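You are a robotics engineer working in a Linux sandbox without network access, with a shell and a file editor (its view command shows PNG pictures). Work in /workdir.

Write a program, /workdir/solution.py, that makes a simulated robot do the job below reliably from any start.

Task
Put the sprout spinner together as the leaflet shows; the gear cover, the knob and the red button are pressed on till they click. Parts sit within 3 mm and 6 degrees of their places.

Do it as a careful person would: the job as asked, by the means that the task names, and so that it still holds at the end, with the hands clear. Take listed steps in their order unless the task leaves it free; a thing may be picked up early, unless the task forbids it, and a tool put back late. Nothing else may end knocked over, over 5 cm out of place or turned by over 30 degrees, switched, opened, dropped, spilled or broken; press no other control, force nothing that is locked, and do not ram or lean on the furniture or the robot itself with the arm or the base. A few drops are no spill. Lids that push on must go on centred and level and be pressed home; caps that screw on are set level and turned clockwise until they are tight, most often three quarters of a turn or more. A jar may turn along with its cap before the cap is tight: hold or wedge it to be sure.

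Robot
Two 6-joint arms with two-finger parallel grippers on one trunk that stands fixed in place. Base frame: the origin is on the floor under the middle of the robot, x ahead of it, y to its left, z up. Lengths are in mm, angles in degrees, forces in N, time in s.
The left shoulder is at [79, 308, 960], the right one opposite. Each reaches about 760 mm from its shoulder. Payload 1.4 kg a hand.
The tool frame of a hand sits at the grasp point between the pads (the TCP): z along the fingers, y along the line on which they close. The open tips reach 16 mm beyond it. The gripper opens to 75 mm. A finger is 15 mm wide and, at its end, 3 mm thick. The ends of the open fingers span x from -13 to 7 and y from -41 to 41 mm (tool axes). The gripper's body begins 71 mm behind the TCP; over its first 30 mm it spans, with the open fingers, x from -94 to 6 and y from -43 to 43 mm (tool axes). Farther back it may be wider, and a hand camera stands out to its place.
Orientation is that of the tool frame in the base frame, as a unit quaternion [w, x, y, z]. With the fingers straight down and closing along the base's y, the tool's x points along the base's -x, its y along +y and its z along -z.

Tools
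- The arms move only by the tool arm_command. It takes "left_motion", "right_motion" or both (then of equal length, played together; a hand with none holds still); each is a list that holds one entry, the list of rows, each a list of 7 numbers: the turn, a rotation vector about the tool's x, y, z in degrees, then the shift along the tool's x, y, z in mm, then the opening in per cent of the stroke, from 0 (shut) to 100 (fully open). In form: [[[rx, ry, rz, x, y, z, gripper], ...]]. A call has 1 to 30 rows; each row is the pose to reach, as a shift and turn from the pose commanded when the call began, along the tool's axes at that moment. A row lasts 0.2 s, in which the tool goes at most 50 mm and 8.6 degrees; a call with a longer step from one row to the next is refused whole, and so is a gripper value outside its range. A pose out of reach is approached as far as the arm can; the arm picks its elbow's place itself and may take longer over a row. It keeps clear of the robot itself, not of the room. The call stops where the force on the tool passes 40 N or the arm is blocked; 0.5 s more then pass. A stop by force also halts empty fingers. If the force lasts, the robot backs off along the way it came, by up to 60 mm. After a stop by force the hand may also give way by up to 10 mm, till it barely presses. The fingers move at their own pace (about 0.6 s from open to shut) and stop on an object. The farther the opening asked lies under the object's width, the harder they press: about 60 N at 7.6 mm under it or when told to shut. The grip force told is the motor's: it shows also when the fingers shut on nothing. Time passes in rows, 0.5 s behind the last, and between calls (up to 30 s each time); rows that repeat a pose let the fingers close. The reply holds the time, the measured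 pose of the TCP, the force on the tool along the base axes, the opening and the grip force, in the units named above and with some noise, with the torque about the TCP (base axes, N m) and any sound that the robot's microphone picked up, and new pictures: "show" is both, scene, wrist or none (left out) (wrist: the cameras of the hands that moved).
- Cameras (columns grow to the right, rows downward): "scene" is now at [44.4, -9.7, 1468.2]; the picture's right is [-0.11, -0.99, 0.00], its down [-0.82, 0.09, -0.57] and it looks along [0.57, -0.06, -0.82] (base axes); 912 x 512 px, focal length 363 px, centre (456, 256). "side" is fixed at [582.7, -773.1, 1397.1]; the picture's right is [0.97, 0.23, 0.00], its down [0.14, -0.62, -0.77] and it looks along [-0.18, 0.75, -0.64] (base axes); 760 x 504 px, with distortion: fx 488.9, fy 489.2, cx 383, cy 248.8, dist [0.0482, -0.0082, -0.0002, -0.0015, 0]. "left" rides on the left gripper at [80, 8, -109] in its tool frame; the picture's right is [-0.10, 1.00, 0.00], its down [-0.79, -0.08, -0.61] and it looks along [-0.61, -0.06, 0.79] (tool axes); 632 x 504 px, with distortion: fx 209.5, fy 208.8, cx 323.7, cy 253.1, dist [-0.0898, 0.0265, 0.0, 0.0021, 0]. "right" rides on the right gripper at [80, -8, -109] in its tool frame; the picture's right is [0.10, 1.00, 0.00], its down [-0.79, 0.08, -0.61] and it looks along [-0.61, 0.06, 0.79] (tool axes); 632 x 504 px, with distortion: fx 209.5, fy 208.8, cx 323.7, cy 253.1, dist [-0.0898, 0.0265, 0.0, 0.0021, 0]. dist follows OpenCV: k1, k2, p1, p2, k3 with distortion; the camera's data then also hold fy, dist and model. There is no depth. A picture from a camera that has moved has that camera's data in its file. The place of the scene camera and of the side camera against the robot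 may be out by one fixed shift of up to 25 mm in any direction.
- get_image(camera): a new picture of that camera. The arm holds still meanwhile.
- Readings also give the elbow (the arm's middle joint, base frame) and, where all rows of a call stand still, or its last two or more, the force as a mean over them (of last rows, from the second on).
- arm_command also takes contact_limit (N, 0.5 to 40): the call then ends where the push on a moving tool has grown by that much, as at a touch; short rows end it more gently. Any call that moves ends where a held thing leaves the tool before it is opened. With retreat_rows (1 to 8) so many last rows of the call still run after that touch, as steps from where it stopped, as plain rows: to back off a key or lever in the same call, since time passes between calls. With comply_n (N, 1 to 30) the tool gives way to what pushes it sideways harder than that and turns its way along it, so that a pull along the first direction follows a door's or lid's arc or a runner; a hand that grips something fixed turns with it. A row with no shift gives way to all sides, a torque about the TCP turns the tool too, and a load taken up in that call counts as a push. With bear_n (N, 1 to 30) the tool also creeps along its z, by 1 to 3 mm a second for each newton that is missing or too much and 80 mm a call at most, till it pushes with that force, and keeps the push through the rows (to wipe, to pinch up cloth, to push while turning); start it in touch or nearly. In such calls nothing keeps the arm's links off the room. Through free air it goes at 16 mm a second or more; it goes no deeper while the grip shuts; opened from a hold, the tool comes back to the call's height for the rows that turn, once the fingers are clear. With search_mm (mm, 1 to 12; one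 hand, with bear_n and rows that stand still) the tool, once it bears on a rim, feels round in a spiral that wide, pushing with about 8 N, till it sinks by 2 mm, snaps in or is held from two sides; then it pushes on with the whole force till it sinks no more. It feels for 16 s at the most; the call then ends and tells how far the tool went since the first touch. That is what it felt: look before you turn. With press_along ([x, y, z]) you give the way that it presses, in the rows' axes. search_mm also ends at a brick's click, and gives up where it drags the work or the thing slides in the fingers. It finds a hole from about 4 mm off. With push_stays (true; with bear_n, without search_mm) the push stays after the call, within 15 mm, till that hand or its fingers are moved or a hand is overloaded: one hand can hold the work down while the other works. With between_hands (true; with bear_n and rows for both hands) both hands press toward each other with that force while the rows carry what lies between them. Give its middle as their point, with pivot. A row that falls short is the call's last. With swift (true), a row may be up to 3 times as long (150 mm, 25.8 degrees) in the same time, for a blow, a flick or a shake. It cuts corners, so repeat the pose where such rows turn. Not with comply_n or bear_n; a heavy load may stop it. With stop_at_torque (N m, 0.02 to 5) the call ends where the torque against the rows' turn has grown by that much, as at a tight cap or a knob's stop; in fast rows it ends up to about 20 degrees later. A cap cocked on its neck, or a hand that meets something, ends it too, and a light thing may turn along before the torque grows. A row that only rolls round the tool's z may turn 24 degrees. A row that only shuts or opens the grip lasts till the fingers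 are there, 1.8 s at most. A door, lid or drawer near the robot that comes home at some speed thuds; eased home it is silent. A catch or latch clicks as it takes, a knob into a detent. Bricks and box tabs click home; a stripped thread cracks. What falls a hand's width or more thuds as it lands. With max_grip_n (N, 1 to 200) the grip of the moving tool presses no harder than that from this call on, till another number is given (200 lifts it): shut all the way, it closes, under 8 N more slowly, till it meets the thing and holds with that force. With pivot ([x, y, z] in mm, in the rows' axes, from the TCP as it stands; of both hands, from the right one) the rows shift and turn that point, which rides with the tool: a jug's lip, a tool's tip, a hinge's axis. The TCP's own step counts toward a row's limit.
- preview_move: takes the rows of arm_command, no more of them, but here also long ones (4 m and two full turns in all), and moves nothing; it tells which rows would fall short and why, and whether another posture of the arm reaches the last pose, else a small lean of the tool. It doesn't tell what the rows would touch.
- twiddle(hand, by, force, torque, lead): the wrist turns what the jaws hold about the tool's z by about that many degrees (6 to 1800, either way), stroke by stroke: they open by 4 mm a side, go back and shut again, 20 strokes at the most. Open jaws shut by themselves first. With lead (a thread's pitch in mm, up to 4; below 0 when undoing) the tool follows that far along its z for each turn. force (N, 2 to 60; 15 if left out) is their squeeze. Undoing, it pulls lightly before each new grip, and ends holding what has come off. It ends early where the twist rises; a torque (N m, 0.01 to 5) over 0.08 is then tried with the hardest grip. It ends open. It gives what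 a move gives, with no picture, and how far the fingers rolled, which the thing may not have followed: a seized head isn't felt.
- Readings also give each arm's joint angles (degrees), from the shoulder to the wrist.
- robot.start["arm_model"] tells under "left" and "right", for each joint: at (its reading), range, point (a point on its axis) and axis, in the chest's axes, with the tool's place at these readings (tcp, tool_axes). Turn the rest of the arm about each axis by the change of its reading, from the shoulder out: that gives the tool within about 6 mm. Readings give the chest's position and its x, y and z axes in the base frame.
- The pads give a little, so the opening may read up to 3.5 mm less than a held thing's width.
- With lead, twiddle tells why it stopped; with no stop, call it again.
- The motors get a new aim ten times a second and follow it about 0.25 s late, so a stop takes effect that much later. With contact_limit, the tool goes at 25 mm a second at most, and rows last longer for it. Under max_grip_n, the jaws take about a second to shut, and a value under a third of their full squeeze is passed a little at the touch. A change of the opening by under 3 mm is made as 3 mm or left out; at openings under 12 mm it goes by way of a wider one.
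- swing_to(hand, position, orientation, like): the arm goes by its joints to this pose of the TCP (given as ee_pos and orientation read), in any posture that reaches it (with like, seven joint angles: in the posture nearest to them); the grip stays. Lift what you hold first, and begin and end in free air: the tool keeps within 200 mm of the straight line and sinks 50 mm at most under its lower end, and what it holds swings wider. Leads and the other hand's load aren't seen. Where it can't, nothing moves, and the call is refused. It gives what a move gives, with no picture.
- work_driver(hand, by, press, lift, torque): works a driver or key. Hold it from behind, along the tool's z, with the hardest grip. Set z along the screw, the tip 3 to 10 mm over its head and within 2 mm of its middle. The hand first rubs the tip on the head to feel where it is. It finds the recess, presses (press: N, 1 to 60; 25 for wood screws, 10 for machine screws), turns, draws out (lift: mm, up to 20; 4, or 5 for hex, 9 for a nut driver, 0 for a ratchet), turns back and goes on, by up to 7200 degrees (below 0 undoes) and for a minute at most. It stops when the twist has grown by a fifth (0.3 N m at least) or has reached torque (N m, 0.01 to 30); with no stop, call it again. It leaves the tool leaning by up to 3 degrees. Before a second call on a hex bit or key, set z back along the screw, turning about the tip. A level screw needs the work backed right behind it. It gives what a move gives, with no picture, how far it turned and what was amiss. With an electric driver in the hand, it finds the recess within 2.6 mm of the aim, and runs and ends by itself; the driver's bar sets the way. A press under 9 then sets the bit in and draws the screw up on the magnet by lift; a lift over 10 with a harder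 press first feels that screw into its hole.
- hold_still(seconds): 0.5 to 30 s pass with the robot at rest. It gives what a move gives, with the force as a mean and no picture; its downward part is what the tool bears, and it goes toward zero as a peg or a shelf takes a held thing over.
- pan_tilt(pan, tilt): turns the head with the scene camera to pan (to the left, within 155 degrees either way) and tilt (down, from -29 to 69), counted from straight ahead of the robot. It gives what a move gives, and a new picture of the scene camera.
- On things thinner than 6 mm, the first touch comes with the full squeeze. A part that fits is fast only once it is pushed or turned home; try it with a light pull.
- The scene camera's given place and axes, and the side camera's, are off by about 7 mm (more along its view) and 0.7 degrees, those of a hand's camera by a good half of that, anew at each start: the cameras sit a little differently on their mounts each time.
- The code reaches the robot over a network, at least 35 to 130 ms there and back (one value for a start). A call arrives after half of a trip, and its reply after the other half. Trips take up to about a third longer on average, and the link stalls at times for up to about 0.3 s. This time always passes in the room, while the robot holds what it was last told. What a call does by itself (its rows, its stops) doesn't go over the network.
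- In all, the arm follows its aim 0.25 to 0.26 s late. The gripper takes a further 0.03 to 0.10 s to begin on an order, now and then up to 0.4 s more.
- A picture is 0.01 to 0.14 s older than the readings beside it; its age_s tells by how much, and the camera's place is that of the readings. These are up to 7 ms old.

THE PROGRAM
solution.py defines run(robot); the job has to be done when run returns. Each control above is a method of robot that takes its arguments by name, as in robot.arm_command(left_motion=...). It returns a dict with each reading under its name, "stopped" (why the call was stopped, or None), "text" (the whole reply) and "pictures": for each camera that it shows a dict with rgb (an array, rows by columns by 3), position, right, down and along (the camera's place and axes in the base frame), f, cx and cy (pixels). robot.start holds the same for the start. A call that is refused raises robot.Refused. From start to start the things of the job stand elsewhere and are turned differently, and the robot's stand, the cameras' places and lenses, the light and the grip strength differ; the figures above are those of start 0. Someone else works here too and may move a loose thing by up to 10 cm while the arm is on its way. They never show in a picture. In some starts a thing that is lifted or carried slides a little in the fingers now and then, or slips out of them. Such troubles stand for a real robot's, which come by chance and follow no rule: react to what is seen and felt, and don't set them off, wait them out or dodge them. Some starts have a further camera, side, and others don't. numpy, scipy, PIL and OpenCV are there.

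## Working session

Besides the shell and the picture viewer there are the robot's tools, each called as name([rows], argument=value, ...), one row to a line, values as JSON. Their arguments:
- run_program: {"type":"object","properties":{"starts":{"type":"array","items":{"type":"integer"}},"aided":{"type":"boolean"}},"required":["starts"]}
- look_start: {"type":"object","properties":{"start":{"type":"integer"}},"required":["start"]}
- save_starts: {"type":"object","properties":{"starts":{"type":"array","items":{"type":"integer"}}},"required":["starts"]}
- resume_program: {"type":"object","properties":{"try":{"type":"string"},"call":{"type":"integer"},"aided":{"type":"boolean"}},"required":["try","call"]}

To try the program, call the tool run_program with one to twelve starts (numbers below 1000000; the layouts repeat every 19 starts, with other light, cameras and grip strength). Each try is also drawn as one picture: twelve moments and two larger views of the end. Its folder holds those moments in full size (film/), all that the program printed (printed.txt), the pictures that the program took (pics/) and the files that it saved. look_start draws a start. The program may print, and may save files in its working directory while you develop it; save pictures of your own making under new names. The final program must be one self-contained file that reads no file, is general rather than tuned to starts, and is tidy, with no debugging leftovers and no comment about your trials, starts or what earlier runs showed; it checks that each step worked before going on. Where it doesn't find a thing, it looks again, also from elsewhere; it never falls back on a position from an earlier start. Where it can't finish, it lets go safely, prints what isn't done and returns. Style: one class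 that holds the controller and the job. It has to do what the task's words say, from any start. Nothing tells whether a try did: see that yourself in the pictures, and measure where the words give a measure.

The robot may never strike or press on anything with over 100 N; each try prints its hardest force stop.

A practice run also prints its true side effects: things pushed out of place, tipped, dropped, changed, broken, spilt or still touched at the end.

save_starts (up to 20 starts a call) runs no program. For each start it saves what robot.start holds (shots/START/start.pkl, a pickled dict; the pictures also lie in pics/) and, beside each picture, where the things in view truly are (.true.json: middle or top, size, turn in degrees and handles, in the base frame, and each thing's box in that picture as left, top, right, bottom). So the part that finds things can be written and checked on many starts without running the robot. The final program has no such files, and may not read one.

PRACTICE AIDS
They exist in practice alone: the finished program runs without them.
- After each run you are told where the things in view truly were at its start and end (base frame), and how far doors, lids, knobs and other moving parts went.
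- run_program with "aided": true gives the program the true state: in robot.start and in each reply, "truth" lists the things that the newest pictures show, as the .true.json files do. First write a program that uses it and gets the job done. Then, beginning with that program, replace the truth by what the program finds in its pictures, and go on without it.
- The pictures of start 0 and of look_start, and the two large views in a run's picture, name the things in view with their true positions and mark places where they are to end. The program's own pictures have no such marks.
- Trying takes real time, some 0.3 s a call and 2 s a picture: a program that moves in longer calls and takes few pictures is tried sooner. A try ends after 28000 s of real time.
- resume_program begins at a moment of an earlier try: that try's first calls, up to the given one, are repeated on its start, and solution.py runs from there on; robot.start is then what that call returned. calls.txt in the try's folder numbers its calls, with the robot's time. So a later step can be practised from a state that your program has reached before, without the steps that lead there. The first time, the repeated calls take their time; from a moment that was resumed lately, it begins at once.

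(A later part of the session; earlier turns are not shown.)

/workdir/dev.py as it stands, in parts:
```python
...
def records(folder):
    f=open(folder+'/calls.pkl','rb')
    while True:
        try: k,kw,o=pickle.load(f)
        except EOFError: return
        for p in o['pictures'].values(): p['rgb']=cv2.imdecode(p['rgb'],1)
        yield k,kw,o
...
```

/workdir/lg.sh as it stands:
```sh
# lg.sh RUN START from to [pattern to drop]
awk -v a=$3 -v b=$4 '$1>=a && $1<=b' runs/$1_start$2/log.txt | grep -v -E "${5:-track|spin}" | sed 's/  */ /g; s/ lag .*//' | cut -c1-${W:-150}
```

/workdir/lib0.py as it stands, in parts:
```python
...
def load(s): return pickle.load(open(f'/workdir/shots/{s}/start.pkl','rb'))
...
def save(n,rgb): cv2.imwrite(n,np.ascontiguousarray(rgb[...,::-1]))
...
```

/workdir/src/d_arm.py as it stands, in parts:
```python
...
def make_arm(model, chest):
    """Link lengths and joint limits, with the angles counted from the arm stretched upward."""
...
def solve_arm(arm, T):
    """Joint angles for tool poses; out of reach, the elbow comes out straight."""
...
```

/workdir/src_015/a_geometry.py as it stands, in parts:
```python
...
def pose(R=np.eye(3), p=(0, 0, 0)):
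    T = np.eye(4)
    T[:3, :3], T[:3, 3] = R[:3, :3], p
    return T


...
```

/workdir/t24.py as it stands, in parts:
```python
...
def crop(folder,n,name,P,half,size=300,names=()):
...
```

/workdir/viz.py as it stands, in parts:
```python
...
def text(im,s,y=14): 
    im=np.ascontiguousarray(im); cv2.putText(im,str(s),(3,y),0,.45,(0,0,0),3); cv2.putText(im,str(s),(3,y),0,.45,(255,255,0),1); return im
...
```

View /workdir/start0/pics/000_scene.png

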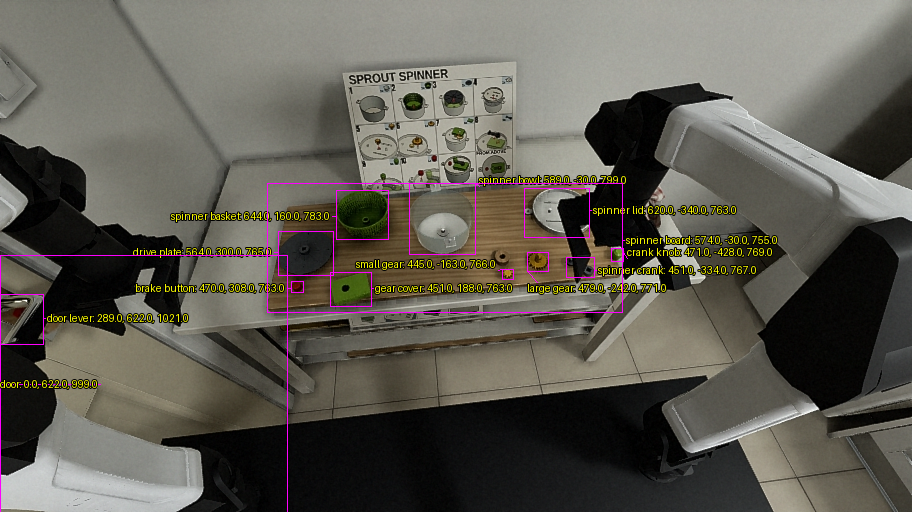

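```bash
cd /workdir && python - <<'E'
from PIL import Image, ImageDraw
import glob
fs=sorted(glob.glob('runs/002_start2/pics/*_right.png')+glob.glob('runs/002_start2/pics/01*_left.png'))[1:]+sorted(glob.glob('runs/003_start2/pics/*_left.png'))[1:]
W,H=210,168
im=Image.new('RGB',(W*7,H*4))
for k,f in enumerate(fs[:28]):
    a=Image.open(f).convert('RGB').rotate(180).resize((W,H)); ImageDraw.Draw(a).text((2,2),f[5:8]+' '+f.split('/')[-1][:5],fill=(255,0,0)); im.paste(a,(k%7*W,k//7*H))
im.save('v/a.png')
E
```

```text
(no output)
```

View /workdir/v/a.png

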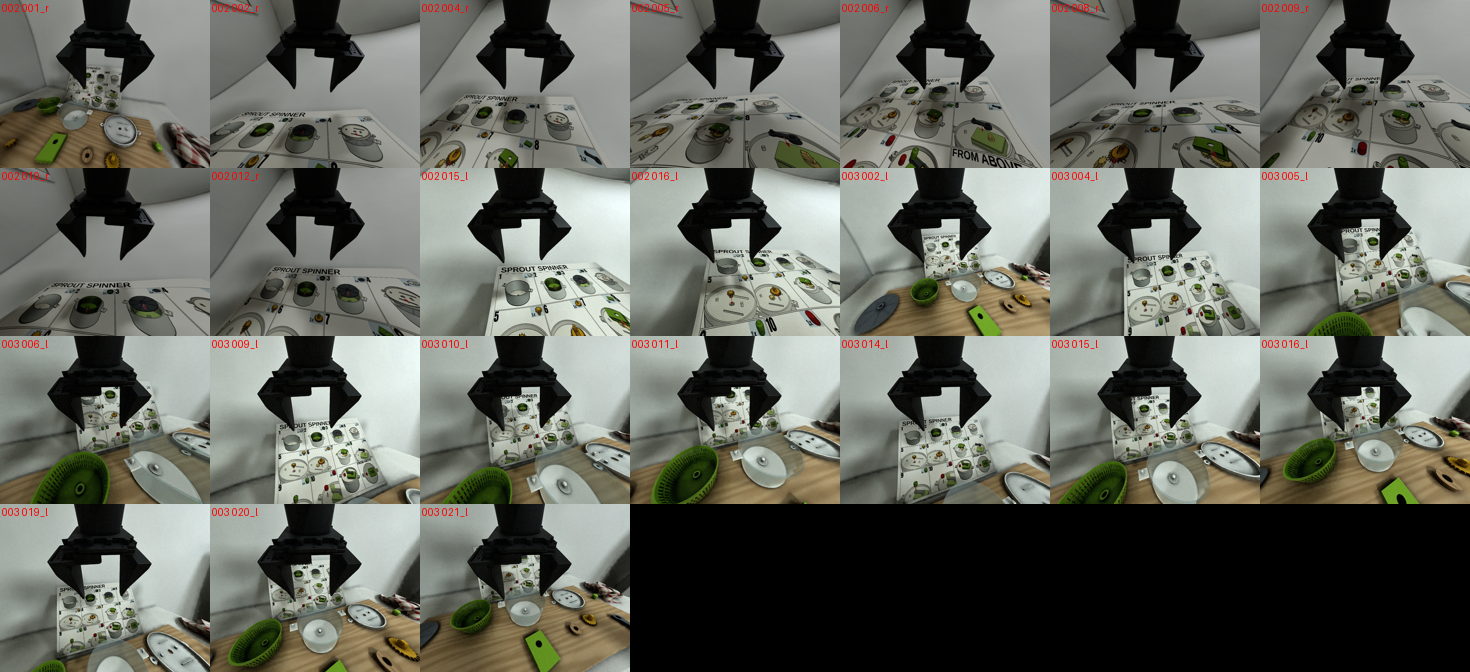

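```bash
cd /workdir && python - <<'E'
from PIL import Image, ImageDraw, ImageOps
def c(f,box,s):
    a=Image.open(f).convert('RGB').rotate(180).crop(box); return ImageOps.autocontrast(a.resize((int(a.width*s),int(a.height*s)),Image.BICUBIC),0.5)
im=Image.new('RGB',(1500,1000))
im.paste(c('runs/002_start2/pics/005_right.png',(330,340,632,504),2.5),(0,0))
im.paste(c('runs/002_start2/pics/006_right.png',(200,300,560,504),2.0),(760,0))
im.paste(c('runs/003_start2/pics/009_left.png',(190,340,520,504),3.5),(0,415))
im.save('v/a.png')
E
```

```text
(no output)
```

View /workdir/v/a.png

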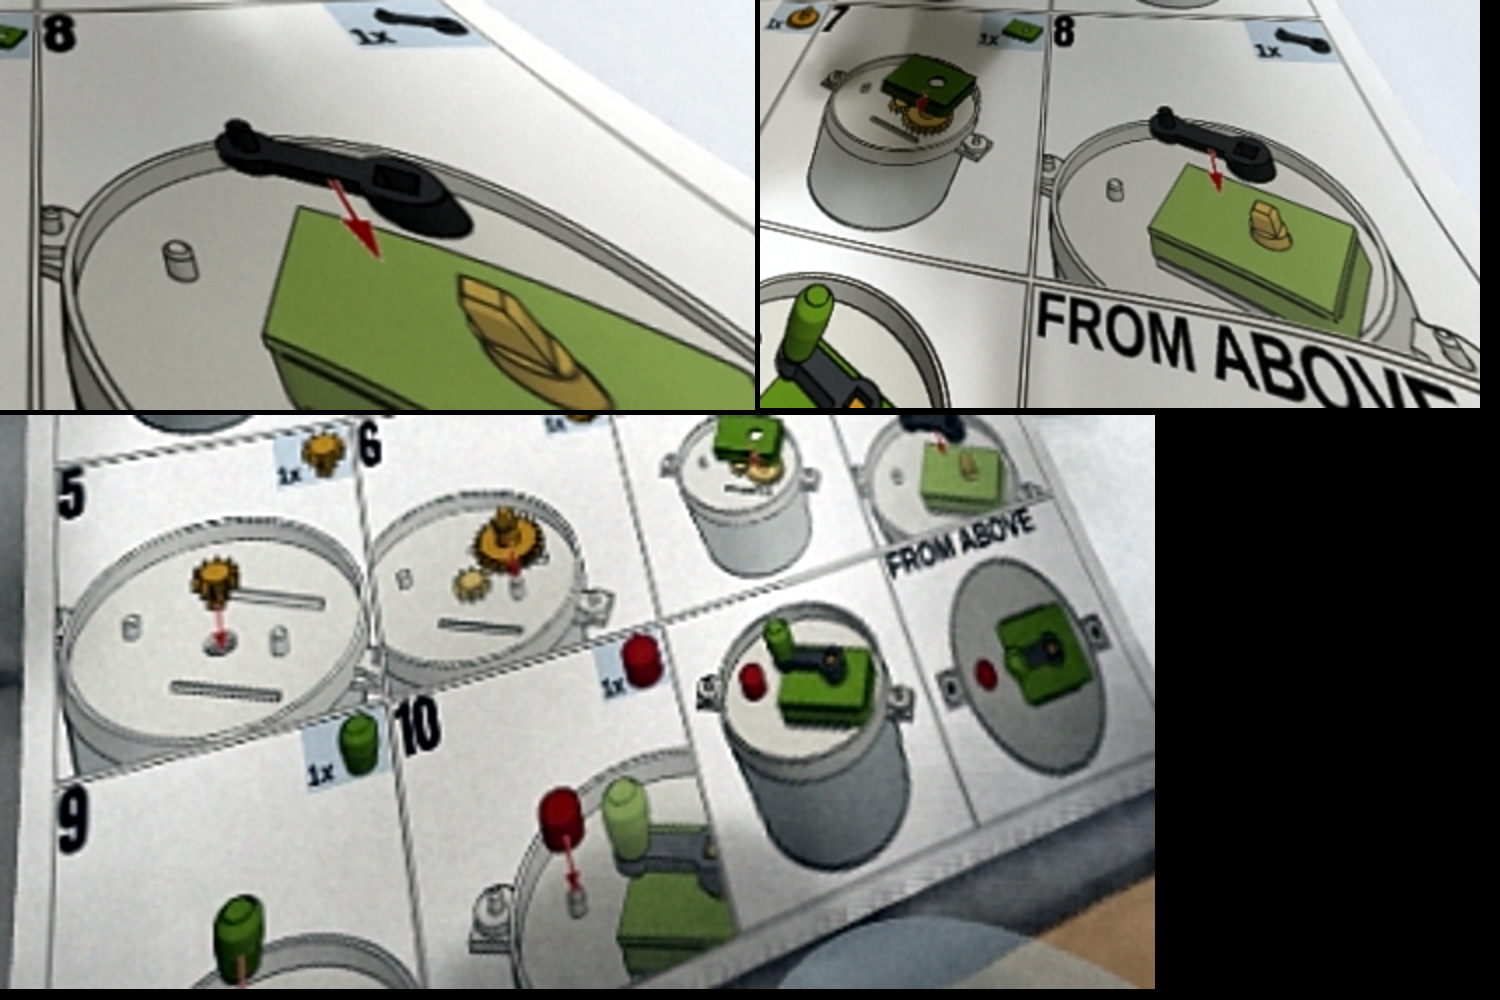

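```bash
cd /workdir && grep -h TRUE runs/017_start5/log.txt | cut -c1-330; echo; grep -h EXP runs/018_start5/log.txt | cut -c1-200; python - <<'E'
import json
for t in json.load(open('shots/0/pics/000_scene.true.json')) if True else []:
    print(t) if isinstance(t,str) else print({k:v for k,v in t.items() if k!='box'})
E
```

```text
294    TRUE {'name': 'spinner lid', 'centre': [438.0, -15.0, 839.0], 'size': [192.0, 150.0, 15.0], 'yaw': -89.0, 'tilt': 0, 'foot_top_z': [832.0, 847.0]}
294    TRUE {'name': 'large gear', 'centre': [439.0, -47.0, 851.0], 'size': [47.0, 48.0, 30.0], 'yaw': 93.0, 'tilt': 0, 'foot_top_z': [836.0, 866.0]}
294    TRUE {'name': 'spinner crank', 'centre': [438.0, -25.0, 866.0], 'size': [66.0, 24.0, 23.0], 'yaw': 92.0, 'tilt': 7, 'foot_top_z': [850.0, 881.0]}
294    TRUE {'name': 'spinner crank', 'centre': [438.0, -25.0, 866.0], 'size': [66.0, 24.0, 23.0], 'yaw': 92.0, 'tilt': 7, 'foot_top_z': [850.0, 881.0]}
339    TRUE {'name': 'spinner lid', 'centre': [438.0, -15.0, 839.0], 'size': [192.0, 150.0, 15.0], 'yaw': -89.0, 'tilt': 0, 'foot_top_z': [832.0, 847.0]}
339    TRUE {'name': 'large gear', 'centre': [439.0, -46.0, 851.0], 'size': [47.0, 48.0, 30.0], 'yaw': 90.0, 'tilt': 0, 'foot_top_z': [836.0, 866.0]}
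339    TRUE {'name': 'spinner crank', 'centre': [439.0, -25.0, 866.0], 'size': [66.0, 24.0, 23.0], 'yaw': 90.0, 'tilt': 7, 'foot_top_z': [850.0, 881.0]}
339    TRUE {'name': 'crank knob', 'centre': [439.0, 0.0, 876.0], 'size': [23.0, 23.0, 26.0], 'yaw': -128.0, 'tilt': 7, 'foot_top_z': [861.0, 890.0]}
365    TRUE {'name': 'spinner lid', 'centre': [438.0, -15.0, 839.0], 'size': [192.0, 150.0, 15.0], 'yaw': -89.0, 'tilt': 0, 'foot_top_z': [832.0, 847.0]}
365    TRUE {'name': 'large gear', 'centre': [438.0, -47.0, 851.0], 'size': [47.0, 48.0, 30.0], 'yaw': 89.0, 'tilt': 0, 'foot_top_z': [836.0, 866.0]}
365    TRUE {'name': 'spinner crank', 'centre': [439.0, -25.0, 866.0], 'size': [66.0, 24.0, 23.0], 'yaw': 89.0, 'tilt': 7, 'foot_top_z': [850.0, 881.0]}
365    TRUE {'name': 'brake button', 'centre': [437.0, 32.0, 844.0], 'size': [20.0, 20.0, 15.0], 'yaw': 8.0, 'tilt': 0, 'foot_top_z': [836.0, 851.0]}

285 EXP in (0.5 -0.1 -0.2 y14.6 t2.0) [[438.0, -26.0, 869.0], 91.0, 2, [856.0, 881.0]] [438.0, -46.0, 851.0] 86.0 [-0.9 -0.9  2. ] False
287 EXP push 15 (0.2 -0.6 0.2 y15.0 t2.1) [[438.0, -26.0, 869.0], 91.0, 2, [856.0, 881.0]] [438.0, -46.0, 851.0] 87.0 [-1.3  0.1  0.8] False
289 EXP push 28 (0.4 -0.5 -0.1 y15.0 t1.9) [[438.0, -26.0, 868.0], 91.0, 2, [856.0, 881.0]] [438.0, -46.0, 851.0] 87.0 [0.1 0.  4.1] False
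292 EXP pushed open (0.1 -0.5 -0.1 y14.5 t1.8) [[439.0, -25.0, 866.0], 86.0, 7, [850.0, 881.0]] [438.0, -47.0, 851.0] 86.0 [-1.8 -0.6  0.6] False
294 EXP pushed wait (0.1 -0.7 -0.3 y14.3 t1.6) [[439.0, -25.0, 866.0], 86.0, 7, [850.0, 881.0]] [438.0, -47.0, 851.0] 86.0 [-1.1 -1.   0. ] False
297 EXP regrip (-0.6 -0.9 0.3 y11.0 t6.6) [[438.0, -25.0, 867.0], 87.0, 12, [851.0, 884.0]] [438.0, -47.0, 851.0] 87.0 [-0.1  0.   0.7] False
299 EXP level 4 0 (0.6 -0.5 0.0 y15.2 t1.1) [[436.0, -24.0, 869.0], 91.0, 9, [856.0, 883.0]] [438.0, -46.0, 852.0] 89.0 [-0.3 -1.   1.5] False
301 EXP dx 4 open (0.4 -0.8 -0.1 y13.9 t1.1) [[439.0, -25.0, 866.0], 86.0, 7, [850.0, 882.0]] [438.0, -47.0, 851.0] 87.0 [ 0.6 -0.1  0.9] False
303 EXP dx 4 wait (0.3 -0.9 -0.2 y13.3 t1.5) [[439.0, -25.0, 866.0], 86.0, 7, [850.0, 882.0]] [438.0, -47.0, 851.0] 87.0 [-1.2 -0.2  0.4] False
306 EXP regrip (-0.7 0.8 0.8 y11.0 t6.2) [[436.0, -24.0, 869.0], 89.0, 16, [852.0, 886.0]] [438.0, -46.0, 852.0] 89.0 [-1.3 -0.9  1.1] False
308 EXP level -4 0 (-1.1 1.1 1.4 y15.3 t0.4) [[433.0, -26.0, 872.0], 93.0, 16, [856.0, 887.0]] [437.0, -47.0, 853.0] 93.0 [-0.7  0.4  1.2] False
310 EXP dx -4 open (-0.8 -0.1 1.5 y13.3 t6.7) [[438.0, -25.0, 866.0], 89.0, 7, [850.0, 882.0]] [438.0, -47.0, 851.0] 89.0 [0.  0.3 1.4] False
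312 EXP dx -4 wait (-0.7 -0.2 1.4 y13.3 t6.7) [[438.0, -25.0, 866.0], 89.0, 7, [850.0, 881.0]] [438.0, -47.0, 851.0] 89.0 [-0.1  0.   0.7] False
315 EXP regrip (-1.5 0.5 0.5 y13.3 t6.8) [[434.0, -25.0, 868.0], 96.0, 7, [853.0, 883.0]] [437.0, -46.0, 852.0] 93.0 [-1.6 -0.3  0.8] False
317 EXP level 4 -4 (0.7 0.4 2.3 y14.6 t3.5) [[433.0, -26.0, 875.0], 99.0, 11, [858.0, 892.0]] [437.0, -46.0, 854.0] 97.0 [-1.1 -1.3  2.5] False
319 EXP dx 4 open (2.4 -1.2 3.1 y14.5 t6.0) [[438.0, -23.0, 870.0], 90.0, 7, [855.0, 885.0]] [439.0, -45.0, 853.0] 90.0 [-0.3 -0.2  1.7] False
321 EXP dx 4 wait (2.4 -1.3 3.1 y14.4 t6.6) [[438.0, -23.0, 869.0], 90.0, 7, [854.0, 885.0]] [439.0, -45.0, 853.0] 90.0 [-1.6 -0.3  1.2] False
324 EXP regrip (1.6 -1.2 1.7 y14.2 t6.4) [[436.0, -22.0, 870.0], 94.0, 10, [855.0, 886.0]] [439.0, -45.0, 853.0] 94.0 [-0.3  0.   2.1] False
326 EXP level 8 -2 (2.5 -0.5 1.8 y14.7 t1.5) [[437.0, -23.0, 874.0], 95.0, 6, [859.0, 888.0]] [439.0, -45.0, 853.0] 94.0 [-0.2 -3.2  1.9] False
328 EXP dx 8 open (3.5 -1.0 2.6 y14.3 t6.0) [[439.0, -22.0, 870.0], 90.0, 8, [854.0, 886.0]] [440.0, -45.0, 853.0] 90.0 [-1.5 -1.   1.9] False
330 EXP dx 8 wait (3.6 -1.2 2.9 y14.2 t6.4) [[439.0, -22.0, 870.0], 90.0, 8, [854.0, 886.0]] [440.0, -45.0, 853.0] 90.0 [ 5.1 -1.3  1.3] False
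time_s
things
```

```bash
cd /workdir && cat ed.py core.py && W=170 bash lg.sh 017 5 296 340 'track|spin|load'
```

```text
import re,textwrap
def sub(f,a,b,n=1):
    s=open('src/'+f).read(); assert s.count(a)>=1,(f,a); assert n!=1 or s.count(a)==1,(f,'many',a); open('src/'+f,'w').write(s.replace(a,b))
def put(f,new,after=None):
    "replace def by name (or add after def `after`)"
    s=open('src/'+f).read(); new=new.strip('\n')+'\n'; m=re.match(r'( *)def (\w+)\(',new); ind,name=m.groups()
    def span(name):
        m=re.search(r'^%sdef %s\(.*\n(?:(?:%s .*)?\n)*'%(ind,name,ind),s,re.M); assert m,(f,name)
        return m.start(),m.start()+len(m.group().rstrip('\n'))+1
    if after: a,b=span(after); s=s[:b]+('\n' if ind else '\n\n')+new+s[b:]
    else: a,b=span(name); s=s[:a]+new+s[b:]
    open('src/'+f,'w').write(s)
def drop(f,name,ind='    '):
    s=open('src/'+f).read(); m=re.search(r'^%sdef %s\(.*\n(?:(?:%s .*)?\n)*'%(ind,name,ind),s,re.M); assert m,(f,name)
    open('src/'+f,'w').write(s[:m.start()]+s[m.end():])
import glob
_src=''.join(open(_f).read() for _f in sorted(glob.glob('/workdir/src/*.py')))
import linecache; linecache.cache['all.py']=(len(_src),None,_src.splitlines(True),'all.py')
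exec(compile(_src,'all.py','exec'))
np.set_printoptions(suppress=True,linewidth=200,precision=2)
296 IDENT knob 1.08 (453.1 -397.7 758.4 y4.0 t0.1) 0.2s
296 PLAN knob right cost 0.1 pitch 20/15 yaw -56/47 w 23.0 to (420.6 -3.3 865.0 y107.1 t6.9) 0.2s
296 TAKE knob
299 settle 2 miss 0.66 dz -0.5
301 glide -16.0 went -15.3 over 0.8 F [ 0.6 -0.3 0.7] 
301 descend left -0.1
302 grip 0 w 21.7 f 58.2
303 glide 21.4 went 12.6 over -8.3 F [ 0.2 0.3 -0.6] 
304 glide 5.0 went 4.8 over -8.6 F [ 0.2 0.5 -1.6] 
304 INSERT knob
311 settle 6 miss 0.83 dz 0.2
318 settle 6 miss 0.90 dz -2.9
325 settle 6 miss 1.00 dz 0.2
327 glide -8.2 went -6.8 over 1.4 F [1.4 0.8 1.7] (0.4 -1.0 9.5 y15.0 t0.2)
328 glide -5.0 went -2.8 over 3.6 F [1.8 1.9 0.8] (0.3 -0.6 6.6 y15.0 t0.2)
329 glide -5.0 went -5.9 over 2.7 F [-0.1 0.4 1.3] (0.9 -0.3 0.8 y15.0 t0.1)
330 glide -5.0 went -0.7 over 7.0 F [1.8 1. 3.9] (1.1 -0.9 0.1 y14.9 t0.1)
331 glide -3.0 went -0.3 over 9.7 F [1.6 1.2 4.1] (1.3 -1.0 -0.2 y15.1 t0.5)
333 push 8 False (0.5 -2.3 -0.3 y15.1 t0.7)
334 !! None ['heard: snap']
334 push 15 True (0.1 -2.4 -1.0 y15.2 t0.8)
335 WORK knob 0 True 9 h -0.9
336 glide 6.2 went 0.6 over 3.1 F [-1.3 -0.8 0. ] (0.4 -1.9 -0.3 y15.5 t0.2)
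337 grip 30.7 w 30.7 f 0.0
338 glide 33.9 went 32.4 over 1.4 F [-2.3 -1.1 -0.5] 
339 SEATED knob True (-0.3 -0.4 0.1 y15.5 t0.1) bowl (421.1 -16.9 758.9 y-89.6 t0.1)
339 TRUE {'name': 'large gear', 'centre': [439.0, -46.0, 851.0], 'size': [47.0, 48.0, 30.0], 'yaw': 90.0, 'tilt': 0, 'foot_top_z': [836.0, 866.0]}
339 TRUE {'name': 'crank knob', 'centre': [439.0, 0.0, 876.0], 'size': [23.0, 23.0, 26.0], 'yaw': -128.0, 'tilt': 7, 'foot_top_z': [861.0, 890.0]}
339 FIT button
```

```bash
cd /workdir && cat viz.py | head -60; python - <<'E'
from dev import *
R=list(records('runs/017_start5')); n0=R[0][1]['n0']
arm=make_arm(R[0][2]['arm_model']['right'],R[0][2]['chest position'])
def told(o):
    w,x,y,z=o['right_orientation']; return pose(Rotation.from_quat([x,y,z,w]).as_matrix(),o['right_ee_pos'])
for n in range(304,328):
    k,kw,o=R[n-n0]
    if 'right_ee_pos' in o: print(n,k[:4],solve_arm(arm,told(o))/DEG,o['right_ee_pos'])
E
grep settle runs/017_start5/log.txt | cut -c1-120
```

```text
from dev import *
from lib0 import save,grid,gam
def overlay(view,items,z=2,crop=None,g=.7):
    "items: (P in cam frame, colour)"
    im=gam(np.clip(view.image,0,255),g); o=np.zeros(2)
    if crop is not None:
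        x0,y0,x1,y1=[int(c) for c in crop]; im=cv2.getRectSubPix(im,(x1-x0,y1-y0),((x0+x1-1)/2,(y0+y1-1)/2)); o=np.array([x0,y0])
    im=cv2.resize(im,None,fx=z,fy=z,interpolation=cv2.INTER_CUBIC)
    for X,c in items:
        X=X[X[:,2]>10]
        for u in (project(view,X)-o+.5)*z-.5:
            if 0<=u[0]<im.shape[1]-1 and 0<=u[1]<im.shape[0]-1: cv2.circle(im,(int(u[0]*16),int(u[1]*16)),10,c,-1,cv2.LINE_AA,4)
    return im
def edges_of(A,view,name,T=None):
    T=A.at(name,view.frame) if T is None else T
    shape=A.board if name=='board' else A.parts[name].shape
    e=expected_edges(view,shape,T,A.around(view,name),A.at(view.frame)[2,:3]); return apply(T,e.P)
def show(A,view,names=None,z=1.5,crop=None):
    names=names or ['board',*A.known]
    return overlay(view,[(edges_of(A,view,n),(255,0,255) if n=='board' else (0,255,255)) for n in names],z,crop)
def near(A,view,name,n=320,T=None,m=1.25):
    T=A.at(name,view.frame) if T is None else T; p=A.parts[name]; c=apply(T,p.centre); u=project(view,c); r=int(max(m*p.radius*view.focal[0]/c[2],14))
    im=overlay(view,[(edges_of(A,view,name,T),(255,0,255))],n/(2*r),(int(u[0])-r,int(u[1])-r,int(u[0])+r,int(u[1])+r))
    return cv2.resize(im,(n,n))[::-1,::-1].copy() if view.hand else cv2.resize(im,(n,n))
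def text(im,s,y=14): 
    im=np.ascontiguousarray(im); cv2.putText(im,str(s),(3,y),0,.45,(0,0,0),3); cv2.putText(im,str(s),(3,y),0,.45,(255,255,0),1); return im
_P=make_parts(); core.make_parts=lambda:_P
def masks(v):
    im=np.zeros(v.image.shape,np.uint8)
    for k,c in dict(white=(255,255,255),grey=(90,90,200),wood=(140,90,40),green=(0,200,0),yellow=(255,230,0),red=(255,0,0)).items(): im[v.tints[k]]=c
    return im
def scene_of(folder):
    R=list(records(folder)); A=Assembler(Record(start=R[0][2])); A.read(R[5][2]);  A.add("scene camera", None, make_view(A.reply["pictures"]["scene"]).told, doubt(16, 16, 0.8, 0.8))
    A.add('board',None,shift(520,0,750),doubt(90,50,.01,7)); v=A.shoot('scene'); A.find_board(v); return A,v
def snaps(folder):
    f=open(folder+'/snaps.pkl','rb')
    while True:
        try: yield pickle.load(f)
        except EOFError: return
class Run:
    "a recorded try: restore the assembler at a snapshot"
    def __init__(s,folder): s.R=list(records(folder)); s.R=[s.R[0]]*s.R[0][1].get('n0',0)+s.R; s.S=list(snaps(folder)); s.A=Assembler(Record(start=s.R[0][2])); s.s=int(folder.split('start')[1].strip('/'))%19
    def restore(s,snap):
        for k,v in copy.deepcopy(snap['state']).items(): setattr(s.A,k,v)
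        return s.A
    def view(s,n,cam):
        sn=[x for x in s.S if x['tag']=='view' and x['n']==n and x['camera']==cam][-1]; A=s.restore(sn)
        A.reply={'pictures':dict(s.R[n][2]['pictures'])}; A.views=[]; keep=dict(A.nodes),A.P.copy(); v=A.shoot(cam); A.nodes,A.P=keep; v.frame=sn['frame']; v.n=n; return v
    def idents(s,name=None):
        for sn in s.S:
            if sn['tag']=='identify' and name in(None,sn['name']):
                vs=[s.view(n,c) for n,c,f in sn['views']]; s.restore(sn); yield sn,vs
304 arm_ [-12.49  32.34  90.3   39.83  13.1   43.62] [464.7, -398.1, 805.8]
305 arm_ [40.6  42.02 46.8  72.39  0.97 -4.99] [432.4, 10.3, 919.8]
306 arm_ [41.17 42.1  49.4  69.65  1.23 -4.84] [430.1, 13.8, 907.8]
307 arm_ [41.11 41.91 47.96 70.65  0.81 -4.87] [431.2, 15.7, 915.9]
308 arm_ [41.1  41.49 49.82 69.42  0.74 -4.87] [429.3, 14.2, 910.7]
309 arm_ [41.15 41.32 49.96 69.37  0.87 -5.  ] [429.2, 14.0, 911.4]
310 arm_ [41.14 41.48 48.93 70.22  0.79 -4.84] [429.5, 14.7, 914.8]
311 arm_ [41.06 41.49 49.28 69.66  0.93 -5.  ] [431.0, 14.3, 913.3]
313 arm_ [41.01 41.46 49.7  69.53  0.91 -5.25] [430.4, 13.1, 911.5]
314 arm_ [40.96 41.64 47.69 70.97  1.25 -4.74] [432.8, 13.8, 919.3]
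315 arm_ [40.82 41.74 49.27 69.78  0.88 -5.07] [431.7, 12.4, 911.2]
316 arm_ [40.87 41.56 49.16 69.86  0.94 -5.14] [431.8, 12.7, 913.2]
317 arm_ [40.85 41.69 48.6  70.19  0.99 -5.07] [432.7, 13.1, 914.8]
318 arm_ [40.97 41.73 49.47 69.65  1.04 -4.9 ] [430.9, 12.9, 910.4]
320 arm_ [40.91 41.46 48.6  70.3   1.   -5.26] [432.2, 13.2, 916.6]
321 arm_ [40.71 41.41 48.78 70.2   0.7  -5.31] [432.6, 12.3, 916.1]
322 arm_ [40.96 41.62 48.48 70.34  1.28 -5.  ] [432.5, 13.2, 915.9]
323 arm_ [40.86 41.53 49.12 69.94  0.98 -4.9 ] [431.7, 12.6, 913.6]
324 arm_ [40.96 41.69 49.59 69.55  0.97 -5.31] [431.0, 12.7, 910.2]
325 arm_ [40.96 41.6  48.97 69.92  1.11 -5.12] [432.0, 13.3, 913.8]
327 arm_ [40.95 41.77 50.23 68.49  1.11 -5.13] [432.4, 13.5, 907.0]
256    settle 1 miss 0.41 dz 2.6 lag [-0.17  0.26  0.22 -0.23 -0.26 -0.28]
268    settle 6 miss 1.06 dz 0.6 lag [-0.13  0.16 -0.02 -0.03 -0.39 -0.39]
275    settle 6 miss 0.28 dz -1.2 lag [-0.25  0.11 -0.24  0.06 -0.48 -0.48]
279    settle 3 miss 0.18 dz 1.2 lag [-0.22  0.1   0.11 -0.09 -0.36 -0.04]
299    settle 2 miss 0.66 dz -0.5 lag [-0.18  0.45  0.14 -0.12 -0.16 -0.28]
311    settle 6 miss 0.83 dz 0.2 lag [-0.15  0.01 -0.27  0.15 -0.43 -0.36]
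318    settle 6 miss 0.90 dz -2.9 lag [-0.29 -0.23 -0.41  0.28 -0.39 -0.51]
325    settle 6 miss 1.00 dz 0.2 lag [-0.21  0.05 -0.21  0.16 -0.33 -0.11]
346    settle 2 miss 0.31 dz 0.1 lag [-0.09  0.48 -0.2   0.06  0.01 -0.13]
355    settle 3 miss 0.23 dz -0.2 lag [-0.1  -0.15 -0.03 -0.22 -0.14 -0.09]
```

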